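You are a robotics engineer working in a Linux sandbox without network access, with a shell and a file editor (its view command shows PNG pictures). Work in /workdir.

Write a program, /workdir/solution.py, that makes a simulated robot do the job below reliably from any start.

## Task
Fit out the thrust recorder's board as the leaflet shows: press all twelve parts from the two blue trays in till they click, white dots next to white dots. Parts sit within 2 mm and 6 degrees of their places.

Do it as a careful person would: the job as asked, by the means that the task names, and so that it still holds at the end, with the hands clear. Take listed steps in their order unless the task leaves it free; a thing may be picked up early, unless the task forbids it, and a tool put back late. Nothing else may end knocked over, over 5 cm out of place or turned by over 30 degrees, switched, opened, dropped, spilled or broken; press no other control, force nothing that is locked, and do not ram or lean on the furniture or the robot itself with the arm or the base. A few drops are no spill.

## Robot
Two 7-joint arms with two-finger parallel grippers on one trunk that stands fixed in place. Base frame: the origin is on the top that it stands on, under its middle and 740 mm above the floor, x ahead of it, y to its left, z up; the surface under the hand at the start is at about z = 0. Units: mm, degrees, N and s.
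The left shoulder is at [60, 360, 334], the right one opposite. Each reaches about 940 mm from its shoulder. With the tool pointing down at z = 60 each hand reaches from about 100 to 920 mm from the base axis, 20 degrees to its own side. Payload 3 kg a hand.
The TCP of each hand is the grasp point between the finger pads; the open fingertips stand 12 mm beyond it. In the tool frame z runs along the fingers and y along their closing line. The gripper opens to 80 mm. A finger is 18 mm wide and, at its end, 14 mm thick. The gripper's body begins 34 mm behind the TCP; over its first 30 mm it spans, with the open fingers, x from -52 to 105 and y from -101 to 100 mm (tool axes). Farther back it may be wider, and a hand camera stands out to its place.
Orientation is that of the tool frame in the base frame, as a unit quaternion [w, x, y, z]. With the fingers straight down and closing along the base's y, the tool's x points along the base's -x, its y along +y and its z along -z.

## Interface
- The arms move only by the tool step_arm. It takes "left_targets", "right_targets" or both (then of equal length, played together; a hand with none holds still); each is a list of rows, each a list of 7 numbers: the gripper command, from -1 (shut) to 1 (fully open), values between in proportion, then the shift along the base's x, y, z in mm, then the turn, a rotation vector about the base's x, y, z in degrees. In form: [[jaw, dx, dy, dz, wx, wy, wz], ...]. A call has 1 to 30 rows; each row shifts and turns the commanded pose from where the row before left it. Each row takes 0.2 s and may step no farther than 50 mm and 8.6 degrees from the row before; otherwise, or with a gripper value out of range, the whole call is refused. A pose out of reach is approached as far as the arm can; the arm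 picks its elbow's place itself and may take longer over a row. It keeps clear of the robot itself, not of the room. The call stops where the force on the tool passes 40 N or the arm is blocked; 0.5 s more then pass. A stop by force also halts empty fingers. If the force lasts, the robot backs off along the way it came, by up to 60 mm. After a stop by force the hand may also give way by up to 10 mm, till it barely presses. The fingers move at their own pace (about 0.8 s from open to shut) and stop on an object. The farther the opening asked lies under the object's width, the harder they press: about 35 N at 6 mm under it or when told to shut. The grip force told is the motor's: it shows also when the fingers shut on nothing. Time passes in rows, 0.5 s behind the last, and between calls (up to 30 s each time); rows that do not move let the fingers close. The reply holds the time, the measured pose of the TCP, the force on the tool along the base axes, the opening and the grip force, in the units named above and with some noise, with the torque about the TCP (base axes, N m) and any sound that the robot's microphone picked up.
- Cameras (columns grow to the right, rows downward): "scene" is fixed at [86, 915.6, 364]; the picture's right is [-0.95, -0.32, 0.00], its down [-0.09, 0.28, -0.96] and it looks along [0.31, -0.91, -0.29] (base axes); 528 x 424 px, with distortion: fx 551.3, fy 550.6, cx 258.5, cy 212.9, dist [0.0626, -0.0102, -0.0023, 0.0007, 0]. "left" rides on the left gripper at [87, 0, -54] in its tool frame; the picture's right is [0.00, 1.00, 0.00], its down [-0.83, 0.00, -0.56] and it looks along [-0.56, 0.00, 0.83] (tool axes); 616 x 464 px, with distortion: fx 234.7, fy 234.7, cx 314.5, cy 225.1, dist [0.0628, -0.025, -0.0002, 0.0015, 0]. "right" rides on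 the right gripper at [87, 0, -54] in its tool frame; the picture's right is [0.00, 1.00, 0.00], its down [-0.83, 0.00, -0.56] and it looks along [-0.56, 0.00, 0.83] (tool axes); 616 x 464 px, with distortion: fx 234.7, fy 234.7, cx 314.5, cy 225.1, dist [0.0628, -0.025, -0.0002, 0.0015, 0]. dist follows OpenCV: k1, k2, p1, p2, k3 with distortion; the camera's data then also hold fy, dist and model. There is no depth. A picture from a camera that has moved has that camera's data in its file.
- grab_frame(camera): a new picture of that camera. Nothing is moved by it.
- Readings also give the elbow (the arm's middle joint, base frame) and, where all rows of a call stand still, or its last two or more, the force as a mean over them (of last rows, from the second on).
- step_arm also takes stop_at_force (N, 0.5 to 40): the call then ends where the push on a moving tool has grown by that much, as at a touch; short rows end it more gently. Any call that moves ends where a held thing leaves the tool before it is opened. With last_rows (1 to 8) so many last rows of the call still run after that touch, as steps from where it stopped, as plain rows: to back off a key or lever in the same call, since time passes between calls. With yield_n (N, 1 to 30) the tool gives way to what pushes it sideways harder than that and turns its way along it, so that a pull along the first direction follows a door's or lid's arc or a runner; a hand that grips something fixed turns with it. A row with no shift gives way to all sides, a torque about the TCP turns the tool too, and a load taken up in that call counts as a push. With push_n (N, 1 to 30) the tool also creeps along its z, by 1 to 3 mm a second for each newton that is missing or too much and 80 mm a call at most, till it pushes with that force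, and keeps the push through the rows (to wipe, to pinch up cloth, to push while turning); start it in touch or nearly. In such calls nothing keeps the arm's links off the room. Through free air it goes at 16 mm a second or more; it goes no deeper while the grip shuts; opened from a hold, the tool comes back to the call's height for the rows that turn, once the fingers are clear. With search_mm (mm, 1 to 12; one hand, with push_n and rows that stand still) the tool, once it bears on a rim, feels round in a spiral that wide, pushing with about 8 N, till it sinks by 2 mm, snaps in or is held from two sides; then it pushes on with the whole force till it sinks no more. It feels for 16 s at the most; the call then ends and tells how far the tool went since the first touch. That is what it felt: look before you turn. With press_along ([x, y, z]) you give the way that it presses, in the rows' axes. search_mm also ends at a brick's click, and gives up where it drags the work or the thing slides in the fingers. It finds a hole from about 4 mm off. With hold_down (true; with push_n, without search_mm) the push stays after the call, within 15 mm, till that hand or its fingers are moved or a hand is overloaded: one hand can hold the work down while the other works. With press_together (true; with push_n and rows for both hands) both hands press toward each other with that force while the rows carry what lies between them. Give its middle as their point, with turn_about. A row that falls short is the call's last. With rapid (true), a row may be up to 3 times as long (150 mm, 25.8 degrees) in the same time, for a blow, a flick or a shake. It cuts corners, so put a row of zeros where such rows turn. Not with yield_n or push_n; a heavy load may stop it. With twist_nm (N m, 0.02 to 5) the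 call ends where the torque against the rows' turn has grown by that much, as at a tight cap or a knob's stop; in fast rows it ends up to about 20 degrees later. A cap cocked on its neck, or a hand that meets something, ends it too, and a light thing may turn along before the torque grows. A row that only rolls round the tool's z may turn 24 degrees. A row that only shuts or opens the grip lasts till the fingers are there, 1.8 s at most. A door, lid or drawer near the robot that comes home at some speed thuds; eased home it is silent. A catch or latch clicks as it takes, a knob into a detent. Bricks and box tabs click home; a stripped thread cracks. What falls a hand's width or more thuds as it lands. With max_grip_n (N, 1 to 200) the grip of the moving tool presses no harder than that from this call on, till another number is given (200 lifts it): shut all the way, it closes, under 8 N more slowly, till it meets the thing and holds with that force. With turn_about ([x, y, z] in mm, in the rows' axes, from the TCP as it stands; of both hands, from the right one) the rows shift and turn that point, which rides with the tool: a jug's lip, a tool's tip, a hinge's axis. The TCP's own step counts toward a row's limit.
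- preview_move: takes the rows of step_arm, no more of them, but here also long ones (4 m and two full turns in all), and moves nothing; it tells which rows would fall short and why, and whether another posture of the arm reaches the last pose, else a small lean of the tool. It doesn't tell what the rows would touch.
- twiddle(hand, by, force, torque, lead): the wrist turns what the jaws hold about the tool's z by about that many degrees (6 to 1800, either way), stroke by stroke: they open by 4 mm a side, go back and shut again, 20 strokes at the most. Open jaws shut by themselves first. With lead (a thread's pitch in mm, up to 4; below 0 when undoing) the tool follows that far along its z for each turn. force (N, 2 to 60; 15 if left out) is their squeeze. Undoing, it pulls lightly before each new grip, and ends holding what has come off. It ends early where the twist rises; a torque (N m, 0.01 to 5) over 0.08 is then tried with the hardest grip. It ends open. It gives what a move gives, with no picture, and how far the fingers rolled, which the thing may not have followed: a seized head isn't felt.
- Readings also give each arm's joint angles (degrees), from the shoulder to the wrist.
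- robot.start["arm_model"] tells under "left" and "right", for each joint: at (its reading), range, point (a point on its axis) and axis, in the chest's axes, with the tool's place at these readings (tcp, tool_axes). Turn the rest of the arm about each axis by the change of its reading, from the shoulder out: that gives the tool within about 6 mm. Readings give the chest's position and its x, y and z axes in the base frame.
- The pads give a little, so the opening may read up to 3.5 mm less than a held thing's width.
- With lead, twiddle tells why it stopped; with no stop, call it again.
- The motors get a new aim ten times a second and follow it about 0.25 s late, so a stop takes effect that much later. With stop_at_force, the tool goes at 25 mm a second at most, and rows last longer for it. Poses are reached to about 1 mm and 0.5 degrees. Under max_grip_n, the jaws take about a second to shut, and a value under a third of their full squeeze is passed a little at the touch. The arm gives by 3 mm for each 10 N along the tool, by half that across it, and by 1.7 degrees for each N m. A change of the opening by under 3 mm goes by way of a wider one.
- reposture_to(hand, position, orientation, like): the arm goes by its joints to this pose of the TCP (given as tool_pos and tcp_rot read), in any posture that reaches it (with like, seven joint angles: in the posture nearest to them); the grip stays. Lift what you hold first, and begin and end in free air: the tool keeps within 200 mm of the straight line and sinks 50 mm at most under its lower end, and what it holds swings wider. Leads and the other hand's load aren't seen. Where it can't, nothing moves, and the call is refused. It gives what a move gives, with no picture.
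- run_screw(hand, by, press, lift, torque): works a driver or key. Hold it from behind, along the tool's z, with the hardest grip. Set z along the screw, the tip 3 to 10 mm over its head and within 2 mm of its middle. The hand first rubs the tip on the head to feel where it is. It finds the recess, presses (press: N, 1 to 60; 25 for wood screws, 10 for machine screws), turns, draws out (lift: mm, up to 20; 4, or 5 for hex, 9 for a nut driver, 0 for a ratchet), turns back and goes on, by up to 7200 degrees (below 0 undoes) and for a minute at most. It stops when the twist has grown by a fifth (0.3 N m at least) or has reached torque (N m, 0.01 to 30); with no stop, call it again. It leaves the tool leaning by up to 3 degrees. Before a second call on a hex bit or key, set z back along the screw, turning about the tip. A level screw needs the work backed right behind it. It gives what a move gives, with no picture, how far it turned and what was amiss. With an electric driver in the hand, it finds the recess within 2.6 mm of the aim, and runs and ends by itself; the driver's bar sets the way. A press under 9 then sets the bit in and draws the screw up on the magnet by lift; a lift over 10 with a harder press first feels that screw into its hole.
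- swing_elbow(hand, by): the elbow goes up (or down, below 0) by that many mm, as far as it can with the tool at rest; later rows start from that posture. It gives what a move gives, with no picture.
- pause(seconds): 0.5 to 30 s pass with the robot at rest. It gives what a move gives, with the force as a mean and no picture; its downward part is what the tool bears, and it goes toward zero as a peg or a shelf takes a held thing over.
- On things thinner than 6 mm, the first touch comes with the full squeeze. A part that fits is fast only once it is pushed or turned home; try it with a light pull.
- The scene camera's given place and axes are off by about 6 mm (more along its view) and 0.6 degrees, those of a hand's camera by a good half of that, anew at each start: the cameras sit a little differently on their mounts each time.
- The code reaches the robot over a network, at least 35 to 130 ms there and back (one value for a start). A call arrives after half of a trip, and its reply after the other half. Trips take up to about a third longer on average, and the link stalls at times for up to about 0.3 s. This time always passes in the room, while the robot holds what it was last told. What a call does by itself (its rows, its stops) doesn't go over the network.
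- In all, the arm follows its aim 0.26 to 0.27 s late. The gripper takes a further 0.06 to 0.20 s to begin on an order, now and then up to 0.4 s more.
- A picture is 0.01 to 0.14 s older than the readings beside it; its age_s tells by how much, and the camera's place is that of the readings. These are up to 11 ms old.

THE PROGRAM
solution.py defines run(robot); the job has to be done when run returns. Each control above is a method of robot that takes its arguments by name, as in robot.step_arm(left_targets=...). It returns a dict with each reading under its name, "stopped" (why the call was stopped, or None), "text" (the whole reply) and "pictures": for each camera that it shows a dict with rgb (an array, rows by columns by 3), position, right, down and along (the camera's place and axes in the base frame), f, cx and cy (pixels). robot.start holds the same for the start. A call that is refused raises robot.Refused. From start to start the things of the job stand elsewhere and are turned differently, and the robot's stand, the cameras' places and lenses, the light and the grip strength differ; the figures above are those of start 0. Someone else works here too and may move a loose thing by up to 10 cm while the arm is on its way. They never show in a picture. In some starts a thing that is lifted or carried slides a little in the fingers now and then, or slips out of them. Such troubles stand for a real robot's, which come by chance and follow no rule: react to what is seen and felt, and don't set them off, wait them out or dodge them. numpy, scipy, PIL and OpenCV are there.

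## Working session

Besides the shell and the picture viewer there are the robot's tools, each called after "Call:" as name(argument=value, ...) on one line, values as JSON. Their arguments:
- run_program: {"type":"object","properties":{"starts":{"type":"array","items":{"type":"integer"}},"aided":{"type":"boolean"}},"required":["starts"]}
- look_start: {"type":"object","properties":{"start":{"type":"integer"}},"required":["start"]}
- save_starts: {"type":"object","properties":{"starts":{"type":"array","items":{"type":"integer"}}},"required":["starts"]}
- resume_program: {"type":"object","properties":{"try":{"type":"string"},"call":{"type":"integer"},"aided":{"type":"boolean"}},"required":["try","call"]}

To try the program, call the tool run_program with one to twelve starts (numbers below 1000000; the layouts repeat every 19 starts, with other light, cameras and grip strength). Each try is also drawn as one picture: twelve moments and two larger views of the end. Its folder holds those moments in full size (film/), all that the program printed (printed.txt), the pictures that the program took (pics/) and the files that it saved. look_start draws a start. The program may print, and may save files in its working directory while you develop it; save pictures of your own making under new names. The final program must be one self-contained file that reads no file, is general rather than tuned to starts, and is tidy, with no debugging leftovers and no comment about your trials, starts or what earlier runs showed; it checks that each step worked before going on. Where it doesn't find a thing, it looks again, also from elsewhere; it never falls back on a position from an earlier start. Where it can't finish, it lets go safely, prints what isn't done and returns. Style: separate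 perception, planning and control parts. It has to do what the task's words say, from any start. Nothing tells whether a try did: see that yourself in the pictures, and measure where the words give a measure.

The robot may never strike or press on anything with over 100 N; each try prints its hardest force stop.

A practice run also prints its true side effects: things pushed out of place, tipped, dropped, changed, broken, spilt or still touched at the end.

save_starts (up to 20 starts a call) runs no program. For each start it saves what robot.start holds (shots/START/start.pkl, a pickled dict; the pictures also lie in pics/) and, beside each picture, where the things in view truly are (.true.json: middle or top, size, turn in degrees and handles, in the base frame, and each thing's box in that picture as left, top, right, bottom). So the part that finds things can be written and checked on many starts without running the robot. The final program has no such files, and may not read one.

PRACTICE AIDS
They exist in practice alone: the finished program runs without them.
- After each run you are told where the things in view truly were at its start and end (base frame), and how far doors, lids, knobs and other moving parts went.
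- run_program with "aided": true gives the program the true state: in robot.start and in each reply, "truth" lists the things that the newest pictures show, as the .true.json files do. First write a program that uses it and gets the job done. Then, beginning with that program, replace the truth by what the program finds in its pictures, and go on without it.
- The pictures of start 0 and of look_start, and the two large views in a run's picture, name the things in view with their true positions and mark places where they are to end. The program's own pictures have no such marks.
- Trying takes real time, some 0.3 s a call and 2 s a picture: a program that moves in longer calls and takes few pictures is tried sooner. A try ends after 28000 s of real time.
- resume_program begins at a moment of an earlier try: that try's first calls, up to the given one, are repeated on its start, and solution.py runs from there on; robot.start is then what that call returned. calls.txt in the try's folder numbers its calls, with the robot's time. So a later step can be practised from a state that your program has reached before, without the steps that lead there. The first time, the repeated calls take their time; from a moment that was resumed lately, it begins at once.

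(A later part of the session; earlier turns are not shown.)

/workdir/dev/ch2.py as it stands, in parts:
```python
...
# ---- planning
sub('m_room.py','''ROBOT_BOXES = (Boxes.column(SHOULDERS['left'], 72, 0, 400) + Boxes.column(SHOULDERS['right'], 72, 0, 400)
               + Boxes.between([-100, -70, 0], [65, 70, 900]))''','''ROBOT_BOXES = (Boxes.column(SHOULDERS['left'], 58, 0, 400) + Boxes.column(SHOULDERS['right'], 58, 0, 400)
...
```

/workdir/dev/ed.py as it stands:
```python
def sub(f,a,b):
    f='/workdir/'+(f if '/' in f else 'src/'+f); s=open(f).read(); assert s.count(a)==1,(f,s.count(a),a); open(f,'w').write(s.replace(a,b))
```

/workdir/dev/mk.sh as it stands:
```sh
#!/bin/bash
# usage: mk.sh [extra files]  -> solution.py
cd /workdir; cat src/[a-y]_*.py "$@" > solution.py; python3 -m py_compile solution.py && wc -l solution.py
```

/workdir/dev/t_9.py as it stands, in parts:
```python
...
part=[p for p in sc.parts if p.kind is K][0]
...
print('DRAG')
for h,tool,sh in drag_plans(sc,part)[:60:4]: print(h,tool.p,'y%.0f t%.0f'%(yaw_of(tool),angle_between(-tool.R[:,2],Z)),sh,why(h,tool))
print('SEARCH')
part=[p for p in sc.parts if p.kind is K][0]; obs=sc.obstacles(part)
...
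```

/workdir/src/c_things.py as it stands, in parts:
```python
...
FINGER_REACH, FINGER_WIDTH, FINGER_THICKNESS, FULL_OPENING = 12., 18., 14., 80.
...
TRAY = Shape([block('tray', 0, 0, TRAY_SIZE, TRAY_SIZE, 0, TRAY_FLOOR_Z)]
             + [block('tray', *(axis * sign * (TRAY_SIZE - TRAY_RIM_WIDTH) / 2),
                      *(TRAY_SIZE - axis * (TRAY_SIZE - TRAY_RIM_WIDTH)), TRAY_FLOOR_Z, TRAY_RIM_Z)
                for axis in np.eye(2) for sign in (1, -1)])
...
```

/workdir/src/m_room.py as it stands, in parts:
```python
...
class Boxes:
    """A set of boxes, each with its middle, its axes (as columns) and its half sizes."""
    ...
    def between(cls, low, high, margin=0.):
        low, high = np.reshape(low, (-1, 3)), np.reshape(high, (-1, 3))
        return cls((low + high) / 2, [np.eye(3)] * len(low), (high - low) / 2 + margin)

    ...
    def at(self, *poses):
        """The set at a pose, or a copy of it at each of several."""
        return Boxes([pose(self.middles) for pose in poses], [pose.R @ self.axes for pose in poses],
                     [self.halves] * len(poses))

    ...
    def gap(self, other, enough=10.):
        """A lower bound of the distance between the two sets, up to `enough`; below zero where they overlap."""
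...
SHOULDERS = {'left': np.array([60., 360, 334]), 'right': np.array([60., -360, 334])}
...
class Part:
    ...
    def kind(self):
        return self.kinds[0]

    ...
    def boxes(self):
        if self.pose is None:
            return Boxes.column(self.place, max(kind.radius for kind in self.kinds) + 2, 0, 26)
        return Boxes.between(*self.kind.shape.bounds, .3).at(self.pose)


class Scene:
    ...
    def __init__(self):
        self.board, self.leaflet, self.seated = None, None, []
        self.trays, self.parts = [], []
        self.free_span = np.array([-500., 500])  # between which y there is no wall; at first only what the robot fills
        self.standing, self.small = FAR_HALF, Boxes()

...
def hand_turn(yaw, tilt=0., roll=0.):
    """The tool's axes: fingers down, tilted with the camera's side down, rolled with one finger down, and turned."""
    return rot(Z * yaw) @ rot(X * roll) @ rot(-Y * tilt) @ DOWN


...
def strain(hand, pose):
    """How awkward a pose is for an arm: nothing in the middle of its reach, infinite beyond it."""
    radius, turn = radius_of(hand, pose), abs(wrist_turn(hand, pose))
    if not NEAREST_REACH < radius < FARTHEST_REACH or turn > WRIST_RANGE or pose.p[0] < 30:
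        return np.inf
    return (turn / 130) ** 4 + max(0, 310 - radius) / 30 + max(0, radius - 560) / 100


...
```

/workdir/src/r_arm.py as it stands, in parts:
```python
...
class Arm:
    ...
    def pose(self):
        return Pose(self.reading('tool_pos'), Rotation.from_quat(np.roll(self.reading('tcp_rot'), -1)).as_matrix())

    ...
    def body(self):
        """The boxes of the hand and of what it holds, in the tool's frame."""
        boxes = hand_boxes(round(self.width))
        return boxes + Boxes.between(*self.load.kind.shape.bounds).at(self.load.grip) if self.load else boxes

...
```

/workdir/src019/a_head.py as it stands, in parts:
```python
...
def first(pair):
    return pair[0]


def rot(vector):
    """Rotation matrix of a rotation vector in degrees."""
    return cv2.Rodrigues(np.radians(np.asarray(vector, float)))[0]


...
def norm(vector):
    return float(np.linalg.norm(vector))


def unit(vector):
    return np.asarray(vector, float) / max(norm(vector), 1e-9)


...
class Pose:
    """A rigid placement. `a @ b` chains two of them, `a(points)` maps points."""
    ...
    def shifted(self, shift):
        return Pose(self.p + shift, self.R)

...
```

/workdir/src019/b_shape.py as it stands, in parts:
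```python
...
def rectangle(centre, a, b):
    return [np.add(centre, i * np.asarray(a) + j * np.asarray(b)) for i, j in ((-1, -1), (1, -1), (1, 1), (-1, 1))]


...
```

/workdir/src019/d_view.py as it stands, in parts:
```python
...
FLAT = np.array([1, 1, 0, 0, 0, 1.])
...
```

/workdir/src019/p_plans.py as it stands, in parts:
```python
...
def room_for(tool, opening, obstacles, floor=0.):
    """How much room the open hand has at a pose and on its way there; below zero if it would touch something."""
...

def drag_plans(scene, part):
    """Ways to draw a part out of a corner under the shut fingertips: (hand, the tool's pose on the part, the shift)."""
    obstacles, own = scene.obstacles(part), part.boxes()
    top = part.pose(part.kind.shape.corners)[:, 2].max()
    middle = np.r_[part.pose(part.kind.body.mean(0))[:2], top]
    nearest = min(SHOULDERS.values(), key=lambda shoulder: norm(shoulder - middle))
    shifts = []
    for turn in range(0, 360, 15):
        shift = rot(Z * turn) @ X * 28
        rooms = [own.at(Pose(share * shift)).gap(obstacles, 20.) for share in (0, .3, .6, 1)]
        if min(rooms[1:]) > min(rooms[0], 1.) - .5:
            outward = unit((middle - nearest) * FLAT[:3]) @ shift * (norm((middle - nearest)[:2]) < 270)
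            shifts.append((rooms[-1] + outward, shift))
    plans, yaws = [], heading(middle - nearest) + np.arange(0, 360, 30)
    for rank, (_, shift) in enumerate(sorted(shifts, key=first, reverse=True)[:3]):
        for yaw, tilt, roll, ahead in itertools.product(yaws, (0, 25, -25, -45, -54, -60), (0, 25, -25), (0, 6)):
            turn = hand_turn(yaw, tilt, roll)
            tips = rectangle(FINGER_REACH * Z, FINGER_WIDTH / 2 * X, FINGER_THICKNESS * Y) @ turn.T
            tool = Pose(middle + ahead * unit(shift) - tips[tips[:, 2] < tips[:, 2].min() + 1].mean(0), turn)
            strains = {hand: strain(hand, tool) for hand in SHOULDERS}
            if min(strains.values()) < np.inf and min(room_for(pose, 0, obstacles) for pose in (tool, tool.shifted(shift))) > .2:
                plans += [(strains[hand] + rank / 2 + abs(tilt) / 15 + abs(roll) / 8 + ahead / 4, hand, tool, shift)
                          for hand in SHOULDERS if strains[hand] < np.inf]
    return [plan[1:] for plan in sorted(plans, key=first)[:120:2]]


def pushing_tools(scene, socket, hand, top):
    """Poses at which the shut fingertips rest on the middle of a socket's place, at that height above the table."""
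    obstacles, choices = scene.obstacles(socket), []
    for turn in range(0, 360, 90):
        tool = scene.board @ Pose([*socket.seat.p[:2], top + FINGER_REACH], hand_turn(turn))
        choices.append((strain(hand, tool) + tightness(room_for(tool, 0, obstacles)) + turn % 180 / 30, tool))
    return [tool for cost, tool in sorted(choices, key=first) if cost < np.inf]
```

```bash
cd /workdir; cat src/o_holds.py src/n_sight.py; cat dev/mock.py dev/bench.py dev/lg.sh dev/ed.py
```

```text
# ======================================================================================================================
# Planning: how to hold a part
# ======================================================================================================================

PLAYS = (4., 3., 2.)  # how much room each finger may be given as it comes down beside a part


class Hold:
    """A way to hold a part from one side: the tool's pose in its frame, the width held, the openings before and after."""

    def __init__(self, side, tool, least_width, width, play, cost):
        self.side, self.tool, self.cost = side, tool, cost
        self.least_width, self.width = least_width, width  # these differ where pins may or may not meet a finger
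        self.opening, self.letting_go = int(round(width + 2 * play)), int(round(width + 4))


def extent(kind, direction):
    """Half the size of a part's body along a direction of its own frame."""
    half = np.ptp(kind.body, axis=0) / 2
    if kind.is_round:
        return half[0] * norm(direction[:2]) + half[2] * abs(direction[2])
    return half @ abs(direction)


def upper_side(kind, pose):
    """The side of a part that faces up, as a direction in its own frame."""
    up = pose.R[2]
    if kind.is_round and abs(up[2]) < .7:
        return unit(up * [1, 1, 0])
    axis = abs(up * [1, 1, 1 + .6 * kind.is_flat]).argmax()
    return np.eye(3)[axis] * np.sign(up[axis])


def closing_lines(kind, side):
    """The directions in which the fingers can close when they come from that side."""
    if abs(side[2]) > .7:
        return [rot(Z * turn)[:, 1] for turn in range(0, 360, 15 if kind.is_round else 90)]
    return [np.cross(side, Z), np.cross(Z, side), Z, -Z]


def hold_at(kind, side, line, bite, slide=0., tilt=0., play=4., cost=0.):
    """Fingers that come from a side, close along a line and reach `bite` past the body's near face."""
    across = np.cross(side, line)
    turn = np.array([across, line, -side]).T @ rot(-Y * tilt)
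    lowest_corner = FINGER_REACH * abs(turn[:, 2] @ side) + FINGER_WIDTH / 2 * abs(turn[:, 0] @ side)
    place = (kind.body.mean(0) + side * (extent(kind, side) - bite + lowest_corner)
             + across * (slide - 9 * turn[:, 2] @ across))
    width = 2 * extent(kind, line)
    if abs(line[2]) > .7:
        place, width = place - Z * (kind.body[:, 2].mean() - kind.height / 2), kind.height
    return Hold(side, Pose(place, turn), 2 * extent(kind, line), width, play, cost)


def bites(kind, side):
    """How far the fingers may reach down a part, the firmest first."""
    if kind.is_flat and abs(side[2]) > .7:
        return [3.4] if side[2] > 0 else [4.3, 2.6]
    full = 2 * extent(kind, side) - (1.5 if abs(side[2]) > .7 else .9)
    shallow = (9.5,) if kind.is_round and abs(side[2]) < .7 else (6.5, 3.8)
    return [min(full, 12.)] + [bite for bite in shallow if bite < full - 1]


def dot_cost(kind, side, line):
    """The buzzer can spin in the fingers, so it is best held with its dot toward the hand's camera."""
    return max(0, angle_between(BUZZER_DOT, np.cross(side, line)) - 25) / 35 if kind is BUZZER and side[2] > .7 else 0.


def holds(kind, side, tilts, farthest):
    """The holds on a part from one side with these tilts, off its middle by so much at most; the best first."""
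    found = []
    for line in closing_lines(kind, side):
        room = extent(kind, np.cross(side, line))
        steps = [step for step in (3, 6, 9, 13) if step <= min(farthest, room + 2 * (not kind.is_round))]
        slides = [0] + steps + [-step for step in steps]
        for (rank, bite), slide, tilt, play in itertools.product(enumerate(bites(kind, side)), slides, tilts, PLAYS):
            cost = (rank + abs(slide) / 4 + abs(tilt) / 12 + (4 - play) / 1.5 + 4 * (abs(line[2]) > .7)
                    + (extent(kind, line) > room + 1) * (2 if room < 4 else .5) + dot_cost(kind, side, line))
            deeper = kind.is_flat * (side[2] > .7) * min(abs(tilt) / 12, 3)
            found.append(hold_at(kind, side, line, bite + deeper, slide, tilt, play, cost))
    return sorted(found, key=lambda hold: hold.cost)


def handover_holds(kind, side):
    """Pairs of holds for turning a part pins-down: one hand has it from the given side, the other takes it from above."""
    pairs, half = [], extent(kind, Z)
    for line, flip, play in itertools.product(closing_lines(kind, side), (1, -1), PLAYS):
        if abs(line[2]) > .7:
            continue
        cost = (4 - play) / 1.5 + dot_cost(kind, Z, flip * line) / 2
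        if kind.is_flat:
            givers = [hold_at(kind, side, line, bite, play=play) for bite in bites(kind, side)] * int(side[2] < -.7)
            taker = hold_at(kind, Z, flip * np.cross(Z, line), bites(kind, Z)[0])
        else:
            taker = hold_at(kind, Z, flip * line, half - .5)
            if side[2] < -.7:
                givers = [hold_at(kind, side, line, half - 1, play=play)]
            else:
                camera_up = np.cross(side, line)[2]
                givers = [hold_at(kind, side, line, bites(kind, side)[0], -camera_up * (FINGER_WIDTH / 2 + 1), play=play)]
                cost += 2 * (camera_up > 0) + (taker.tool.R[:, 0] @ side > 0)
        for rank, giver in enumerate(givers):
            if HAND_BOXES.at(giver.tool).gap(HAND_BOXES.at(taker.tool)) > 2:
                giver.cost = cost + rank
                pairs.append((giver, taker))
    return sorted(pairs, key=lambda pair: pair[0].cost)


def meeting_poses(giver_hand, giver, taker):
    """Poses of a part in mid-air at which the two hands, leaning toward each other, could both hold it."""
    one, two = -giver.tool.R[:, 2], -taker.tool.R[:, 2]
    toward = unit(one - two)
    if norm(one + two) > .5:
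        ups, heights = [unit(one + two)], (140, 220)
    else:
        cameras = giver.tool.R[:, 0] + taker.tool.R[:, 0]
        ups, heights = [unit(cameras if norm(cameras) > .5 else giver.tool.R[:, 0]) * sign for sign in (1, -1)], (200, 300)
    for spin, z, x, up in itertools.product((0, 25, -25, 50, -50), heights, (400, 350, 300), ups):
        outward = rot(Z * spin) @ Y * side_of(giver_hand)
        turn = np.array([outward, Z, np.cross(outward, Z)]).T @ np.array([toward, up, np.cross(toward, up)])
        yield Pose([x, 0, z], turn)


# ======================================================================================================================
# Planning: where to look from
# ======================================================================================================================

EYE_PLACE, EYE_SLANT = np.array([87., 0, -54]), 34.

# Between the hands, in their own axes: where the taker starts, the two poses that it looks from, and the giver's retreat.
STAND_OFF, LOOK_ASKANCE, LOOK_CLOSE, BACK_OFF = (Pose([x, 0, -z]) for x, z in ((0, 110), (-45, 70), (0, 22), (0, 70)))


def vantage(target, yaw, tilt, slant, distance, aside=0.):
    """The tool's pose from which its camera sees a target from that distance, and that far from straight above."""
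    turn = hand_turn(yaw, tilt)
    return Pose(target - distance * hand_turn(yaw, slant) @ rot(X * aside)[:, 2] - turn @ EYE_PLACE, turn)


def overhead_poses(y, x=390.):
    """Poses for a look straight down from high above, the best first."""
    return [vantage(np.array([x - back, y, 0]), 0, -EYE_SLANT, 0, 340) for back in (0, 40, 80)]


def survey_places(middle, count):
    """The places (y, x) to survey the table from: a row across it and two near the robot; not the same each time."""
    shift = (0, 35, -35)[count % 3]
    row = [(middle + offset + shift, 390 - abs(shift)) for offset in (-410, -240, -70, 70, 240, 410)]
    return row + [(y + shift / 2, 240.) for y in (-150, 150)]


def parking_poses(hand):
    """Where a hand waits, high up at its own side; the best first."""
    return [Pose([x, 350 * side_of(hand), z], DOWN) for x, z in ((350, 660), (400, 570), (430, 470))]


def calibration_poses(hand, board):
    """For each of several quite different views of the board, the poses that would do, the best first."""
    ahead = bearing(hand, board.p) / 3
    wishes = ((0, -32, 0, 50), (0, 8, 0, -50), (-75, -15, 0, 0), (-35, -30, -40, -40), (35, 0, -20, 40), (75, -15, 0, 0))
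    return [[vantage(board.p + [x, y, DECK_Z], ahead + yaw * share, tilt, tilt + EYE_SLANT - 4, distance)
             for distance, share in ((155, 1), (185, 1), (185, .6), (230, .6))] for yaw, tilt, x, y in wishes]


def new_angle_on(place, finding, views):
    """A measure of misfit for the direction of a look: first from above, then unlike the others and at the part's top."""
    top = finding.pose.R[:, 2] if finding else Z

    def misfit(direction):
        if not views:
            return angle_between(direction, Z)
        nearest = min(angle_between(direction, view.camera.p - place) for view in views)
        return 1.5 * max(0, 38 - nearest) + (abs(top[2]) < .7) * max(0, angle_between(direction, top) - 55)

    return misfit


def close_poses(scene, tools, target, misfit, liked):
    """Hands and poses for a close look at a place, the best first.

    `tools` has each hand's present pose, `misfit` tells by how many degrees a direction to look from is off the wish.
    """
    choices = []
    for yaw, tilt, dip, aside, distance in itertools.product(range(-180, 180, 30), (12, 0, -20, -35, -50), (4, -12, -30),
                                                             (0, 25, -25), (130, 170, 220)):
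        pose = vantage(target, yaw, tilt, tilt + EYE_SLANT + dip, distance, aside)
        direction = pose(EYE_PLACE) - target
        if angle_between(direction, Z) < 52:
            cost = misfit(direction) / 7 + (distance - 130) / 25 + (abs(dip) + abs(aside)) / 30 + abs(tilt + 10) / 40
            for hand, tool in tools.items():
                swing = abs(wrist_turn(hand, pose) - wrist_turn(hand, tool))
                choices.append((cost + strain(hand, pose) + swing / 120 + 3 * (hand != liked), hand, pose))
    obstacles, seen = scene.obstacles(), collections.Counter()
    for cost, hand, pose in sorted(choices, key=first):
        body, eye, turn = hand_boxes(FULL_OPENING).at(pose), pose(EYE_PLACE), (hand, *pose.R.round(2).flat)
        if (np.isfinite(cost) and seen[turn] < 2 and body.bottom() > 30 and body.gap(obstacles) > 6
                and Boxes.rod(eye, target + 20 * unit(eye - target)).gap(scene.bulky) > 0):
            seen[turn] += 1
            yield hand, pose
"""the whole job on a kinematic mock with true perception"""
import lib,time,traceback
from bench import *
np.set_printoptions(precision=0,suppress=True,linewidth=200)
V=os.environ.get('V')
class Mock:
    class Refused(Exception): pass
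    def __init__(s,n):
        s.start=load(f'/workdir/shots/{n}/start.pkl'); st=s.start; chest=Pose(st['chest position'],np.transpose(st['chest axes']))
        s.L={h:Linkage(st['arm_model'][h],chest) for h in SHOULDERS}; s.q={h:np.array(st[f'{h}_joint angles']) for h in s.L}; s.w={h:80 for h in s.L}; s.held={h:0 for h in s.L}
        s.t=0; s.count=collections.Counter(); s.world,_=scene_of(n); s.least=99; s.awk=0; s.worst=''
    def reply(s):
        r={'stopped':None,'text':'','t':s.t}
        for h in s.L:
            p=s.L[h].tools(s.q[h])[0]; r.update({f'{h}_tool_pos':p.p,f'{h}_tcp_rot':np.roll(Rotation.from_matrix(p.R).as_quat(),1),f'{h}_joint angles':s.q[h],f'{h}_gripper_width':s.w[h],f'{h}_ft_force':np.zeros(3)})
        return r
    def run(s,k):
        key=[x for x in k if x.endswith('targets')][0]; h=key[:-8]; L=s.L[h]; q=s.q[h]; pose=L.tools(q)[0]; ok=True; Q=[]
        for row in k[key]:
            goal=pose.nudged(np.array(row[1:]))
            for p in straight(pose,[goal],15,4):
                n,there=L.solve(q,p,3)
                if there[0] and L.play(n)[0]>0: q=n[0]
                else: ok=False
                Q.append(q)
            pose=goal
        return h,np.array(Q),ok,k[key]
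    def watch(s,h,Q):
        b=s.L[h].balls(Q); y=s.world.leaflet.p[1]; room=b[...,1].min()-65-(y-750)
        s.least=min(s.least,room); s.awk=max(s.awk,s.L[h].awkwardness(Q[-1:])[0])
    def step_arm(s,**k):
        h,Q,ok,rows=s.run(k); s.q[h]=Q[-1]; s.t+=.2*len(rows)+.5; s.w[h]=max((rows[-1][0]+1)*40,s.held[h]); s.count['step']+=1; s.watch(h,Q); return s.reply()
    def preview_move(s,**k):
        s.count['pv']+=1; ok=s.run(k)[2]; s.count['pvno']+=not ok; return {'text':'every row' if ok else 'short'}
    def reposture_to(s,hand,position,orientation,like):
        s.watch(hand,np.linspace(s.q[hand],like,20)); s.t+=.8+abs(like-s.q[hand]).max()/42; s.q[hand]=np.array(like); s.count['swing']+=1; return s.reply()
class Seen:
    def __init__(s,a): s.hand=a.name; s.camera=a.pose@a.eye
    def unmasked(s): return s
def say(*a): OUT.append(' '.join(map(str,a))); V and print(OUT[-1],flush=True)
def true_part(place,kinds): return min((p for p in M.world.parts if p.kind in kinds),key=lambda p:norm(p.place-place))
Arm.look=lambda a:(M.count.update(['look']),Seen(a))[1]
Scout.plain=lambda s,v:v; Scout.follow_board=lambda s,v:True; Scout.confirm=lambda *a:None; Scout.check_grip=lambda s,a,*x:Seen(a); Scout.sees_seated=lambda *a:True
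def spot(s,v): s.scene.board=M.world.board; return len(v)>0
Scout.spot_board=spot
def leaf(s,o,m):
    s.leaflet=M.world.leaflet; s.standing=Boxes.round(LEAFLET,m).at(s.leaflet@LEAFLET_LEAN)+Boxes.between([LEAFLET_DEPTH+15,-2000,0],[600,2000,2000]).at(s.leaflet)
def all_(s,o):
    w=M.world; s.standing,s.small,s.trays=w.standing,w.small,w.trays; s.note_room(*w.free_span); s.parts=[Part((p.kind,),p.place) for p in w.parts]
    if len(o)<8: say('survey',len(o))
Scene.note_leaflet=leaf; Scene.note_all=all_; lib.Overview=lambda v,b:v
def cal(v,e,b):
    if len(v)<6: say('calib',len(v))
    return e,M.world.board,1
lib.calibrate=cal
def rec(kinds,views,place,*a): p=true_part(place,kinds); return Finding(p.kind,p.pose,4,.3)
lib.recognise=rec; lib.fit_offered=lambda k,g,v,p:(p,Pose(),999)
_fh=Scout.feel_table_height; Scout.feel_table_height=lambda s,a:0*_fh(s,a)
_grip=Arm.grip
def grip(a,kind,pose,hold):
    M.held[a.name]=hold.width-1; _grip(a,kind,pose,hold)
    if pose.p[2]<60: M.world.parts.remove(true_part(pose.p,(kind,)))
Arm.grip=grip
_rel=Arm.release
def rel(a,w=0):
    l=a.load; M.held[a.name]=0; _rel(a,w)
    if w==2:
        p=a.pose@l.grip; p=p.shifted(Z*(M.world.floor_at(p.p)-lowest(l.kind,p))); part=Part((l.kind,),p.p); part.identify(l.kind,p,[]); M.world.parts.append(part); say('moved',l.kind.name[:4],a.name[0],'t%.0f'%angle_between(-a.pose.R[:,2],Z))
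Arm.release=rel
def press(a,goal,*x): a.follow([goal]); return True,0
Arm.press=press
_drag=Fitter.drag
def drag(s,arm,part,touch,shift):
    _drag(s,arm,part,touch,shift); p=true_part(part.place,part.kinds); p.identify(p.kind,p.pose.shifted(shift*.9),[]); say('drag',p.kind.name[:4],p.place[:2],arm.name[0],'t%.0f'%angle_between(-(part.pose@touch).R[:,2],Z))
Fitter.drag=drag
_tt=Hands.try_travel
def tt(s,a,g,*x,**k):
    r=_tt(s,a,g,*x,**k); M.count['no']+=not r
    if V and not r: print('   no',a.name,g.p,sys._getframe(1).f_code.co_name,sys._getframe(2).f_code.co_name)
    return r
Hands.try_travel=tt
_ca=Arm.check_arrival
def ca(a,p):
    try: _ca(a,p)
    except Setback:
        say('MISS',a.posture,a.pose.twist_to(p),[f.name for f in traceback.extract_stack()[-6:-1]]); raise
Arm.check_arrival=ca
lib.print=say; Fitter.waiting=lambda s:[k for k in SOCKETS if k not in s.scene.seated and s.steps[k.label]<7]
for n in map(int,sys.argv[1:]):
    M=Mock(n); OUT=[]; t=time.process_time()
    try: lib.run(M)
    except Exception: traceback.print_exc()
    print(n,'t%.0f cpu%.0f'%(M.t,time.process_time()-t),' '.join(f'{k}{v}' for k,v in M.count.items()),'wall%.0f awk%.1f'%(M.least,M.awk),'|',' | '.join(f'{k} x{v}' if v>1 else k for k,v in collections.Counter(OUT).items())[:500],flush=True)
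from lib import *
def things(s):
    T=[]
    for f in glob.glob(f'/workdir/shots/{s}/pics/*.true.json'):
        j=json.load(open(f)); j=j if isinstance(j,list) else j.get('things') or list(j.values())[0]
        for t in j:
            if not any(u['name']==t['name'] and norm(np.subtract(u['centre'],t['centre']))<3 for u in T): T.append(t)
    return T
def scene_of(s,known=True):
    T=things(s); sc=Scene(); get=lambda w:[t for t in T if w in t['name']]
    b=get('carrier')[0]; sc.board=Pose([*b['centre'][:2],0],rot(Z*b['yaw']))
    l=get('leaflet')[0]; R=rot(Z*(l['yaw']+90)); sc.leaflet=Pose(np.r_[l['centre'][:2],0]-R@X*96.5,R)
    sc.note_room(sc.leaflet.p[1]-735,sc.leaflet.p[1]+700); sc.standing=(Boxes.round(LEAFLET,4).at(sc.leaflet@LEAFLET_LEAN)+Boxes.between([LEAFLET_DEPTH+15,-2000,0],[600,2000,2000]).at(sc.leaflet))
    tr=[t['centre'] for t in get(' tray')]
    if len(tr)==1: tr.append([365,tr[0][1]+510])
    sc.trays=[Pose([*c[:2],0]) for c in tr]
    for t in sc.trays: sc.small+=Boxes.between(TRAY.low[1:],TRAY.high[1:],.3).at(t)
    for t in T:
        w=t['name'].split()
        if len(w)>1 and w[1] in KN and 'tray' not in w:
            k=KN[w[1]]; R=rot(Z*t['yaw'])
            if t['tilt']>170: R=R@rot(X*180)
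            elif t['tilt']>45: R=R@(rot(Y*90) if k is FUSE and t['foot_top_z'][1]>15 else rot(X*(90 if s%2 else -90)))
            p=Pose(t['centre']-R@k.shape.middle,R); p=p.shifted(Z*(sc.floor_at(np.array(t['centre']))-lowest(k,p)))
            part=Part((k,),p.p); part.identify(k,p,[]); sc.parts.append(part)
        elif t.get('size') and not any(x in t['name'] for x in('carrier','leaflet',' tray')):
            sc.standing+=Boxes([[0,0,0]],np.eye(3),np.array(t['size'])/2+5).at(Pose(t['centre'],rot(Z*t['yaw'])))
    return sc,T
if __name__=='__main__':
  for s in range(int(sys.argv[1]),int(sys.argv[2])):
    sc,T=scene_of(s); out=[]
    for sock in SOCKETS:
        P=[p for p in sc.parts if p.kind is sock.kind]
        if not P: out.append(sock.label+':missing'); continue
        part=P[0]; up=upper_side(part.kind,part.pose)[2]>.7
        pl=(direct_plans(sc,part,sock,'left') if up else handover_plans(sc,part,sock))
        w='%s%s'%(sock.label,part.place[:2].round().astype(int).tolist())
        if pl:
            if pl[0][1].cost>2.5 or len(pl)<2: out.append('%s %s%d c%.1f'%(w,'d' if up else 'h',len(pl),pl[0][1].cost))
        else:
            pl=move_plans(sc,part)
            out.append('%s MOVE%d c%.1f'%(w,len(pl),pl[0][1].cost) if pl else '%s DRAG%d'%(w,len(drag_plans(sc,part))))
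        sc.parts.remove(part); sc.seated.append(sock)
    print(s,' | '.join(out),flush=True)
#!/bin/bash
cd /workdir; cut -c1-${2:-200} $(ls -d runs/*_start$1 | tail -1)/log.txt | sed 's/  */ /g; s/\[ /[/g'
def sub(f,a,b):
    f='/workdir/'+(f if '/' in f else 'src/'+f); s=open(f).read(); assert s.count(a)==1,(f,s.count(a),a); open(f,'w').write(s.replace(a,b))
```

```bash
cd /workdir/dev; export OMP_NUM_THREADS=1; python3 - <<'E'
from ed import sub
s=open('/workdir/src/p_plans.py').read()
a=s.index('def drag_plans'); b=s.index('def pushing_tools')
new='''def drag_shifts(part, obstacles):
    """Short shifts that would bring a part to more room and away from the robot's shoulders; the best first."""
    away = min(((part.place - shoulder) * FLAT[:3] for shoulder in SHOULDERS.values()), key=norm)
    shifts = []
    for turn in range(0, 360, 15):
        shift = rot(Z * turn) @ X * 28
        rooms = [part.boxes().at(Pose(share * shift)).gap(obstacles, 20.) for share in (0, .3, .6, 1)]
        if min(rooms[1:]) > min(rooms[0], 1.) - .5:
            shifts.append((rooms[-1] + unit(away) @ shift * (norm(away) < 270), shift))
    return [shift for _, shift in sorted(shifts, key=first, reverse=True)]


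def drag_plans(scene, part):
    """Ways to draw a part out of a corner under the shut fingertips: (hand, the tool's pose on the part, the shift)."""
    obstacles = scene.obstacles(part)
    with_floors = obstacles + Boxes.between(TRAY.low[0], TRAY.high[0]).at(*scene.trays)
    middle = np.r_[part.pose(part.kind.body.mean(0))[:2], part.pose(part.kind.shape.corners)[:, 2].max()]
    plans, shifts = [], drag_shifts(part, obstacles)[:3]
    for yaw, tilt, roll in itertools.product(range(0, 360, 15), (0, 25, -25, -45, -54, -57), (0, 12, -12, 25, -25)):
        turn = hand_turn(yaw, tilt, roll)
        tips = rectangle(FINGER_REACH * Z, FINGER_WIDTH / 2 * X, FINGER_THICKNESS * Y) @ turn.T
        touch = tips[tips[:, 2] < tips[:, 2].min() + 1].mean(0)
        for (rank, shift), ahead in itertools.product(enumerate(shifts), (0, 4, 8)):
            tool = Pose(middle + ahead * unit(shift) - touch, turn)
            cost = rank / 2 + abs(tilt) / 15 + abs(roll) / 8 + ahead / 4
            plans += [(cost + strain(hand, tool), hand, tool, shift) for hand in SHOULDERS]
    open_plans = ((hand, tool, shift) for cost, hand, tool, shift in sorted(plans, key=first) if cost < np.inf
                  and all(room_for(pose, 0, with_floors) > .2 for pose in (tool, tool.shifted(shift))))
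    return itertools.islice(open_plans, 120)


'''
open('/workdir/src/p_plans.py','w').write(s[:a]+new+s[b:])
sub('dev/t_9.py',"drag_plans(sc,part)[:60:4]","list(drag_plans(sc,part))[:60:3]")
sub('dev/bench.py',"len(drag_plans(sc,part))","len(list(drag_plans(sc,part)))")
sub('m_room.py',"        self.parts = []\n        found","        found")
E
cat lib.py; time python3 t_9.py 9 clock | sed -n '/^DRAG/,/^SEARCH/p'
```

```text
import glob,pickle,os,sys,time,json
for _f in sorted(glob.glob('/workdir/src/[a-y]_*.py')): exec(compile(open(_f).read(),_f,'exec'))
np.set_printoptions(precision=2,suppress=True,linewidth=170)
def load(f): return pickle.load(open(f,'rb'))
def tile(ims,cols,out='/workdir/dev/v.png'):
    h=max(i.shape[0] for i in ims); w=max(i.shape[1] for i in ims)
    ims=[cv2.copyMakeBorder(i,0,h-i.shape[0],0,w-i.shape[1],0) for i in ims]
    while len(ims)%cols: ims.append(ims[0]*0)
    cv2.imwrite(out,np.vstack([np.hstack(ims[i:i+cols]) for i in range(0,len(ims),cols)]))
def overlay(patch,pose,px=220,text='',lines=True):
    im=np.clip(patch.image[...,::-1]*255,0,255).astype(np.uint8)
    im=cv2.resize(im,None,fx=4,fy=4,interpolation=cv2.INTER_CUBIC)
    if lines and pose is not None:
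        c=patch.draw(pose,4); e=(c!=np.roll(c,1,0))|(c!=np.roll(c,1,1)); im[e]=(255,0,255)
    s=px/max(im.shape[:2]); im=np.ascontiguousarray(cv2.resize(im,None,fx=s,fy=s,interpolation=cv2.INTER_AREA)[::-1,::-1])
    cv2.putText(im,text,(2,11),0,.38,(255,255,255),1); return im
def mounts(run): return {h:(Pose(m[0],m[1]),Pose(m[2],m[3])) for h,m in load(f'{run}/mounts.pkl').items()}
def getview(f,mount=None):
    d=load(f); h=d['hand']
    v=View(d['pic'],mount or mounts(os.path.dirname(f))[h][0]); v.tool=v.told@Pose(*d['eye']).inv(); v.truth=d['truth']; v.hand=h; v.width=d['width']
    v.clear&=~grow(v.outline(Shape(finger_solids(d['width'])+HAND_SOLIDS[:1]),v.tool),4); return v
def u8(im): return np.ascontiguousarray(np.clip(im[...,::-1]*255,0,255).astype(np.uint8))
KN={'amplifier':AMPLIFIER,'current':CURRENT,'processor':PROCESSOR,'clock':CLOCK,'display':DISPLAY,'relay':RELAY,'buzzer':BUZZER,'terminal':PLUG,'fuse':FUSE,'menu':KNOB}
def fitfile(f):
    n,p,R=load(f); return [k for k in KINDS if k.name==n][0],Pose(p,R)
DRAG
left [164.27 292.93  26.83] y-15 t54 [ 14.   -24.25   0.  ] 46 postures, best margins [75.93 10.76  0.27] entries 3
left [167.2  295.86  26.83] y-15 t54 [ 24.25 -14.     0.  ] 46 postures, best margins [77.56 11.17  0.27] entries 3
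right [164.27 292.93  26.83] y-15 t54 [ 14.   -24.25   0.  ] 52 postures, best margins [76.65 42.05  0.32] entries 3
left [163.15 283.85  29.43] y-15 t55 [ 19.8 -19.8   0. ] 50 postures, best margins [74.97 11.23  0.29] entries 3
left [164.42 285.51  29.43] y-15 t55 [ 24.25 -14.     0.  ] 50 postures, best margins [75.69 11.31  0.29] entries 3
right [164.42 285.51  29.43] y-15 t55 [ 24.25 -14.     0.  ] 54 postures, best margins [79.02 40.42  0.3 ] entries 3
SEARCH
real	0m21.117s
user	0m19.861s
sys	0m0.160s
```

```bash
cd /workdir/dev; export OMP_NUM_THREADS=1; (timeout 560 python3 mock.py 9 5 8 > m1.txt 2>&1 &) ; timeout 560 python3 mock.py 13 17 18 > m2.txt 2>&1; sleep 20; cat m1.txt m2.txt
```

```text
9 t1194 cpu99 step526 swing318 pv385 pvno1 no1 look265 wall99 awk6.2 | FUSE: no fuse is to be seen x6 | drag cloc [169. 279.] l t54 | moved cloc r t22 | BUZZER: no buzzer is to be seen x6 | moved term r t12 | all twelve parts are in
5 t709 cpu68 step360 swing118 pv181 pvno0 no0 look83 wall99 awk5.6 | moved ampl l t22 | drag curr [ 202. -334.] r t57 | moved curr l t22 | moved cloc l t0 | all twelve parts are in
8 t720 cpu56 step358 swing119 pv178 pvno0 no0 look83 wall99 awk3.6 | moved ampl l t0 | drag fuse [ 244. -234.] l t0 | moved fuse l t0 | moved term l t22 | all twelve parts are in
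13 t858 cpu78 step403 swing186 pv256 pvno0 no0 look162 wall99 awk4.2 | moved proc r t33 | BUZZER: no buzzer is to be seen x6 | moved term l t22 | all twelve parts are in
17 t730 cpu73 step362 swing109 pv180 pvno0 no0 look83 wall99 awk5.9 | moved curr l t12 | moved proc l t33 | drag term [413.  50.] l t0 | moved term r t0 x2 | all twelve parts are in
18 t631 cpu58 step306 swing104 pv151 pvno0 no0 look67 wall21 awk7.1 | calib 5 | moved buzz l t45 | moved term r t0 | all twelve parts are in
```

```bash
cd /workdir; dev/mk.sh dev/z_log.py; rm -rf src020; cp -r src src020
```

```text
2782 solution.py
```

Call:
run_program(starts=[78,79,80,82,85,86,87,88,89,90,91,92], aided=true)

```text
start 78: the program crashed; ended at 1074 s after 830 calls; force stops 0; side effects: log plug is still touched; picture: runs/020_start78/film.png
truly, at the start (base frame, mm): recorder carrier board middle [354.0, 6.0, 18.0], turned -91.0 degrees; blue processor module middle [161.0, 285.0, 6.0], turned 35.0 degrees; green amplifier module middle [416.0, 196.0, 9.0], turned 74.0 degrees; green amplifier module middle [308.0, -190.0, 9.0], turned 138.0 degrees; red current module middle [240.0, -232.0, 6.0], turned 94.0 degrees; teal display module middle [528.0, 277.0, 6.0], turned -166.0 degrees; orange relay middle [418.0, -348.0, 14.0], turned -87.0 degrees; black buzzer middle [456.0, 8.0, 8.0], turned -149.0 degrees; yellow fuse middle [365.0, -180.0, 6.0], turned 140.0 degrees; green terminal plug middle [219.0, -121.0, 6.0], turned -125.0 degrees; green terminal plug middle [226.0, -54.0, 6.0], turned -45.0 degrees; silver menu knob middle [475.0, -127.0, 8.0], turned -106.0 degrees; thrust recorder leaflet middle [615.0, -10.0, 133.0], turned -90.0 degrees; blue module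 tray middle [365.0, 245.0, 7.0], turned -90.0 degrees; blue parts tray middle [361.0, -268.0, 7.0], turned -90.0 degrees
truly, at the end (base frame, mm): recorder carrier board middle [354.0, 6.0, 18.0], turned -91.0 degrees; blue processor module middle [355.0, 73.0, 26.0], turned -91.0 degrees; green amplifier module middle [398.0, 28.0, 25.0], turned -91.0 degrees; green amplifier module middle [399.0, 74.0, 26.0], turned -91.0 degrees; red current module middle [398.0, -18.0, 26.0], turned -91.0 degrees; purple clock module middle [354.0, 21.0, 26.0], turned -91.0 degrees; teal display module middle [311.0, 67.0, 25.0], turned -91.0 degrees; orange relay middle [354.0, -23.0, 30.0], turned -91.0 degrees; black buzzer middle [310.0, 13.0, 27.0], turned -89.0 degrees; yellow fuse middle [397.0, -64.0, 28.0], turned 89.0 degrees; green terminal plug middle [219.0, -121.0, 6.0], turned -125.0 degrees; green terminal plug middle [295.0, -16.0, 123.0], turned -20.0 degrees; silver menu knob middle [475.0, -127.0, 8.0], turned -106.0 degrees; blue parts tray middle [361.0, -268.0, 7.0], turned -90.0 degrees; blue module tray middle [365.0, 245.0, 7.0], turned -90.0 degrees; thrust recorder leaflet middle [615.0, -10.0, 133.0], turned -90.0 degrees
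f the above exception, another exception occurred:

Traceback (most recent call last):
  File "solution.py", line 2780, in run
    try: _run(SPY)
         ~~~~^^^^^
  File "solution.py", line 2688, in run
    fitter.work()
    ~~~~~~~~~~~^^
  File "solution.py", line 2447, in work
    self.advance(self.waiting()[0])
    ~~~~~~~~~~~~^^^^^^^^^^^^^^^^^^^
  File "solution.py", line 2734, in new
    try: r=old(*a,**k)
           ~~~^^^^^^^^
  File "solution.py", line 2484, in advance
    if main(part, socket) or self.try_moving(part) or self.try_dragging(part):
       ~~~~^^^^^^^^^^^^^^
  File "solution.py", line 2518, in try_by_handover
    self.hand_over(self.pick(hand, part, giver), other, taker, meeting)
    ~~~~~~~~~~~~~~^^^^^^^^^^^^^^^^^^^^^^^^^^^^^^^^^^^^^^^^^^^^^^^^^^^^^
  File "solution.py", line 2734, in new
    try: r=old(*a,**k)
           ~~~^^^^^^^^
  File "solution.py", line 2570, in hand_over
    if not self.hands.try_travel(one, tool, tool @ BACK_OFF):
           ~~~~~~~~~~~~~~~~~~~~~^^^^^^^^^^^^^^^^^^^^^^^^^^^^
  File "solution.py", line 2734, in new
    try: r=old(*a,**k)
           ~~~^^^^^^^^
  File "solution.py", line 2172, in try_travel
    if postures and all(arm.swing(posture) for posture in postures):
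                    ~~~^^^^^^^^^^^^^^^^^^^^^^^^^^^^^^^^^^^^^^^^^^^^
  File "solution.py", line 2172, in <genexpr>
    if postures and all(arm.swing(posture) for posture in postures):
                        ~~~~~~~~~^^^^^^^^^
  File "solution.py", line 2734, in new
    try: r=old(*a,**k)
           ~~~^^^^^^^^
  File "solution.py", line 2033, in swing
    return may_split and abs(posture - self.posture).max() > 60 and all(self.swing(half, False) for half in halves)
                                                                    ~~~^^^^^^^^^^^^^^^^^^^^^^^^^^^^^^^^^^^^^^^^^^^^
  File "solution.py", line 2033, in <genexpr>
    return may_split and abs(posture - self.posture).max() > 60 and all(self.swing(half, False) for half in halves)
                                                                        ~~~~~~~~~~^^^^^^^^^^^^^
  File "solution.py", line 2738, in new
    s=tell(r,b,*a,**k) if tell else None; t=time.process_time()-t
      ~~~~^^^^^^^^^^^^
TypeError: <lambda>() takes 4 positional arguments but 5 were given

start 79: the program crashed; ended at 461 s after 332 calls; force stops 0; side effects: log fuse is still touched; picture: runs/020_start79/film.png
truly, at the start (base frame, mm): recorder carrier board middle [338.0, -72.0, 18.0], turned -84.0 degrees; blue processor module middle [395.0, 181.0, 10.0], turned 170.0 degrees; green amplifier module middle [234.0, 228.0, 9.0], turned -22.0 degrees; green amplifier module middle [198.0, -191.0, 5.0], turned 54.0 degrees; red current module middle [265.0, -320.0, 10.0], turned 71.0 degrees; purple clock module middle [177.0, -41.0, 6.0], turned -10.0 degrees; teal display module middle [196.0, 45.0, 6.0], turned -4.0 degrees; orange relay middle [202.0, -82.0, 10.0], turned -176.0 degrees; black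 buzzer middle [412.0, 235.0, 12.0], turned 136.0 degrees; yellow fuse middle [268.0, -440.0, 9.0], turned -127.0 degrees; green terminal plug middle [171.0, -12.0, 6.0], turned 7.0 degrees; green terminal plug middle [308.0, 211.0, 10.0], turned 18.0 degrees; silver menu knob middle [266.0, -394.0, 12.0], turned -158.0 degrees; thrust recorder leaflet middle [560.0, -58.0, 133.0], turned -89.0 degrees; yellow duster middle [291.0, -644.0, 17.0]; blue module tray middle [315.0, 195.0, 7.0], turned -90.0 degrees
truly, at the end (base frame, mm): recorder carrier board middle [338.0, -72.0, 18.0], turned -84.0 degrees; blue processor module middle [395.0, 181.0, 10.0], turned 170.0 degrees; green amplifier module middle [374.0, 1.0, 25.0], turned -84.0 degrees; green amplifier module middle [379.0, -46.0, 25.0], turned -84.0 degrees; red current module middle [265.0, -320.0, 10.0], turned 71.0 degrees; purple clock module middle [177.0, -41.0, 6.0], turned -10.0 degrees; teal display module middle [196.0, 45.0, 6.0], turned -4.0 degrees; orange relay middle [202.0, -82.0, 10.0], turned -176.0 degrees; black buzzer middle [412.0, 235.0, 12.0], turned 136.0 degrees; yellow fuse middle [395.0, -82.0, 113.0], turned -40.0 degrees; green terminal plug middle [171.0, -12.0, 6.0], turned 7.0 degrees; green terminal plug middle [308.0, 211.0, 10.0], turned 18.0 degrees; silver menu knob middle [266.0, -394.0, 12.0], turned -158.0 degrees; thrust recorder leaflet middle [560.0, -58.0, 133.0], turned -89.0 degrees; blue parts tray middle [315.0, -315.0, 7.0], turned -90.0 degrees; blue module tray middle [315.0, 195.0, 7.0], turned -90.0 degrees
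line 88, in _run_code
  File "solution.py", line 2780, in run
    try: _run(SPY)
         ~~~~^^^^^
  File "solution.py", line 2688, in run
    fitter.work()
    ~~~~~~~~~~~^^
  File "solution.py", line 2447, in work
    self.advance(self.waiting()[0])
    ~~~~~~~~~~~~^^^^^^^^^^^^^^^^^^^
  File "solution.py", line 2734, in new
    try: r=old(*a,**k)
           ~~~^^^^^^^^
  File "solution.py", line 2484, in advance
    if main(part, socket) or self.try_moving(part) or self.try_dragging(part):
       ~~~~^^^^^^^^^^^^^^
  File "solution.py", line 2520, in try_by_handover
    self.seat(other, socket)
    ~~~~~~~~~^^^^^^^^^^^^^^^
  File "solution.py", line 2734, in new
    try: r=old(*a,**k)
           ~~~^^^^^^^^
  File "solution.py", line 2616, in seat
    seat = self.line_up(arm, socket, is_sideways)
  File "solution.py", line 2601, in line_up
    seat = self.hover(arm, socket)
  File "solution.py", line 2594, in hover
    if self.hands.try_travel(arm, goal.at_height(self.HOVER_Z) @ load.grip.inv(), goal @ load.grip.inv()):
       ~~~~~~~~~~~~~~~~~~~~~^^^^^^^^^^^^^^^^^^^^^^^^^^^^^^^^^^^^^^^^^^^^^^^^^^^^^^^^^^^^^^^^^^^^^^^^^^^^^
  File "solution.py", line 2734, in new
    try: r=old(*a,**k)
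           ~~~^^^^^^^^
  File "solution.py", line 2172, in try_travel
    if postures and all(arm.swing(posture) for posture in postures):
                    ~~~^^^^^^^^^^^^^^^^^^^^^^^^^^^^^^^^^^^^^^^^^^^^
  File "solution.py", line 2172, in <genexpr>
    if postures and all(arm.swing(posture) for posture in postures):
                        ~~~~~~~~~^^^^^^^^^
  File "solution.py", line 2734, in new
    try: r=old(*a,**k)
           ~~~^^^^^^^^
  File "solution.py", line 2033, in swing
    return may_split and abs(posture - self.posture).max() > 60 and all(self.swing(half, False) for half in halves)
                                                                    ~~~^^^^^^^^^^^^^^^^^^^^^^^^^^^^^^^^^^^^^^^^^^^^
  File "solution.py", line 2033, in <genexpr>
    return may_split and abs(posture - self.posture).max() > 60 and all(self.swing(half, False) for half in halves)
                                                                        ~~~~~~~~~~^^^^^^^^^^^^^
  File "solution.py", line 2738, in new
    s=tell(r,b,*a,**k) if tell else None; t=time.process_time()-t
      ~~~~^^^^^^^^^^^^
TypeError: <lambda>() takes 4 positional arguments but 5 were given

start 80: the program crashed; ended at 766 s after 525 calls; force stops 0; side effects: none; picture: runs/020_start80/film.png
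truly, at the start (base frame, mm): recorder carrier board middle [365.0, 40.0, 18.0], turned -90.0 degrees; blue processor module middle [193.0, 234.0, 6.0], turned -140.0 degrees; green amplifier module middle [268.0, 385.0, 9.0], turned 90.0 degrees; green amplifier module middle [487.0, -297.0, 5.0], turned 93.0 degrees; red current module middle [408.0, -275.0, 10.0], turned 164.0 degrees; purple clock module middle [298.0, 264.0, 12.0], turned -40.0 degrees; teal display module middle [432.0, 220.0, 10.0], turned -65.0 degrees; orange relay middle [467.0, 128.0, 10.0], turned 34.0 degrees; black buzzer middle [380.0, 173.0, 8.0], turned 66.0 degrees; yellow fuse middle [398.0, -165.0, 6.0], turned 75.0 degrees; green terminal plug middle [389.0, -341.0, 6.0], turned -3.0 degrees; green terminal plug middle [253.0, 146.0, 6.0], turned -97.0 degrees; silver menu knob middle [223.0, -264.0, 8.0], turned 90.0 degrees; thrust recorder leaflet middle [606.0, 19.0, 133.0], turned -90.0 degrees; blue parts tray middle [365.0, -215.0, 7.0], turned -90.0 degrees; blue module tray middle [365.0, 295.0, 7.0], turned -90.0 degrees
truly, at the end (base frame, mm): recorder carrier board middle [365.0, 40.0, 18.0], turned -90.0 degrees; blue processor module middle [193.0, 234.0, 6.0], turned -140.0 degrees; green amplifier module middle [271.0, 385.0, 9.0], turned 89.0 degrees; green amplifier module middle [409.0, 108.0, 25.0], turned -90.0 degrees; red current module middle [408.0, -275.0, 10.0], turned 164.0 degrees; purple clock module middle [296.0, 264.0, 12.0], turned -66.0 degrees; teal display module middle [432.0, 217.0, 10.0], turned -66.0 degrees; orange relay middle [467.0, 128.0, 10.0], turned 34.0 degrees; black buzzer middle [380.0, 173.0, 8.0], turned 66.0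 degrees; yellow fuse middle [398.0, -165.0, 6.0], turned 75.0 degrees; green terminal plug middle [389.0, -341.0, 6.0], turned -3.0 degrees; green terminal plug middle [253.0, 146.0, 6.0], turned -97.0 degrees; silver menu knob middle [223.0, -264.0, 8.0], turned 90.0 degrees; teal junior t-shirt middle [366.0, 599.0, 38.0]; blue module tray middle [367.0, 293.0, 7.0], turned -91.0 degrees; white laundry tub middle [360.0, 610.0, 35.0], turned 0.0 degrees
lution.py")["run"](Robot())
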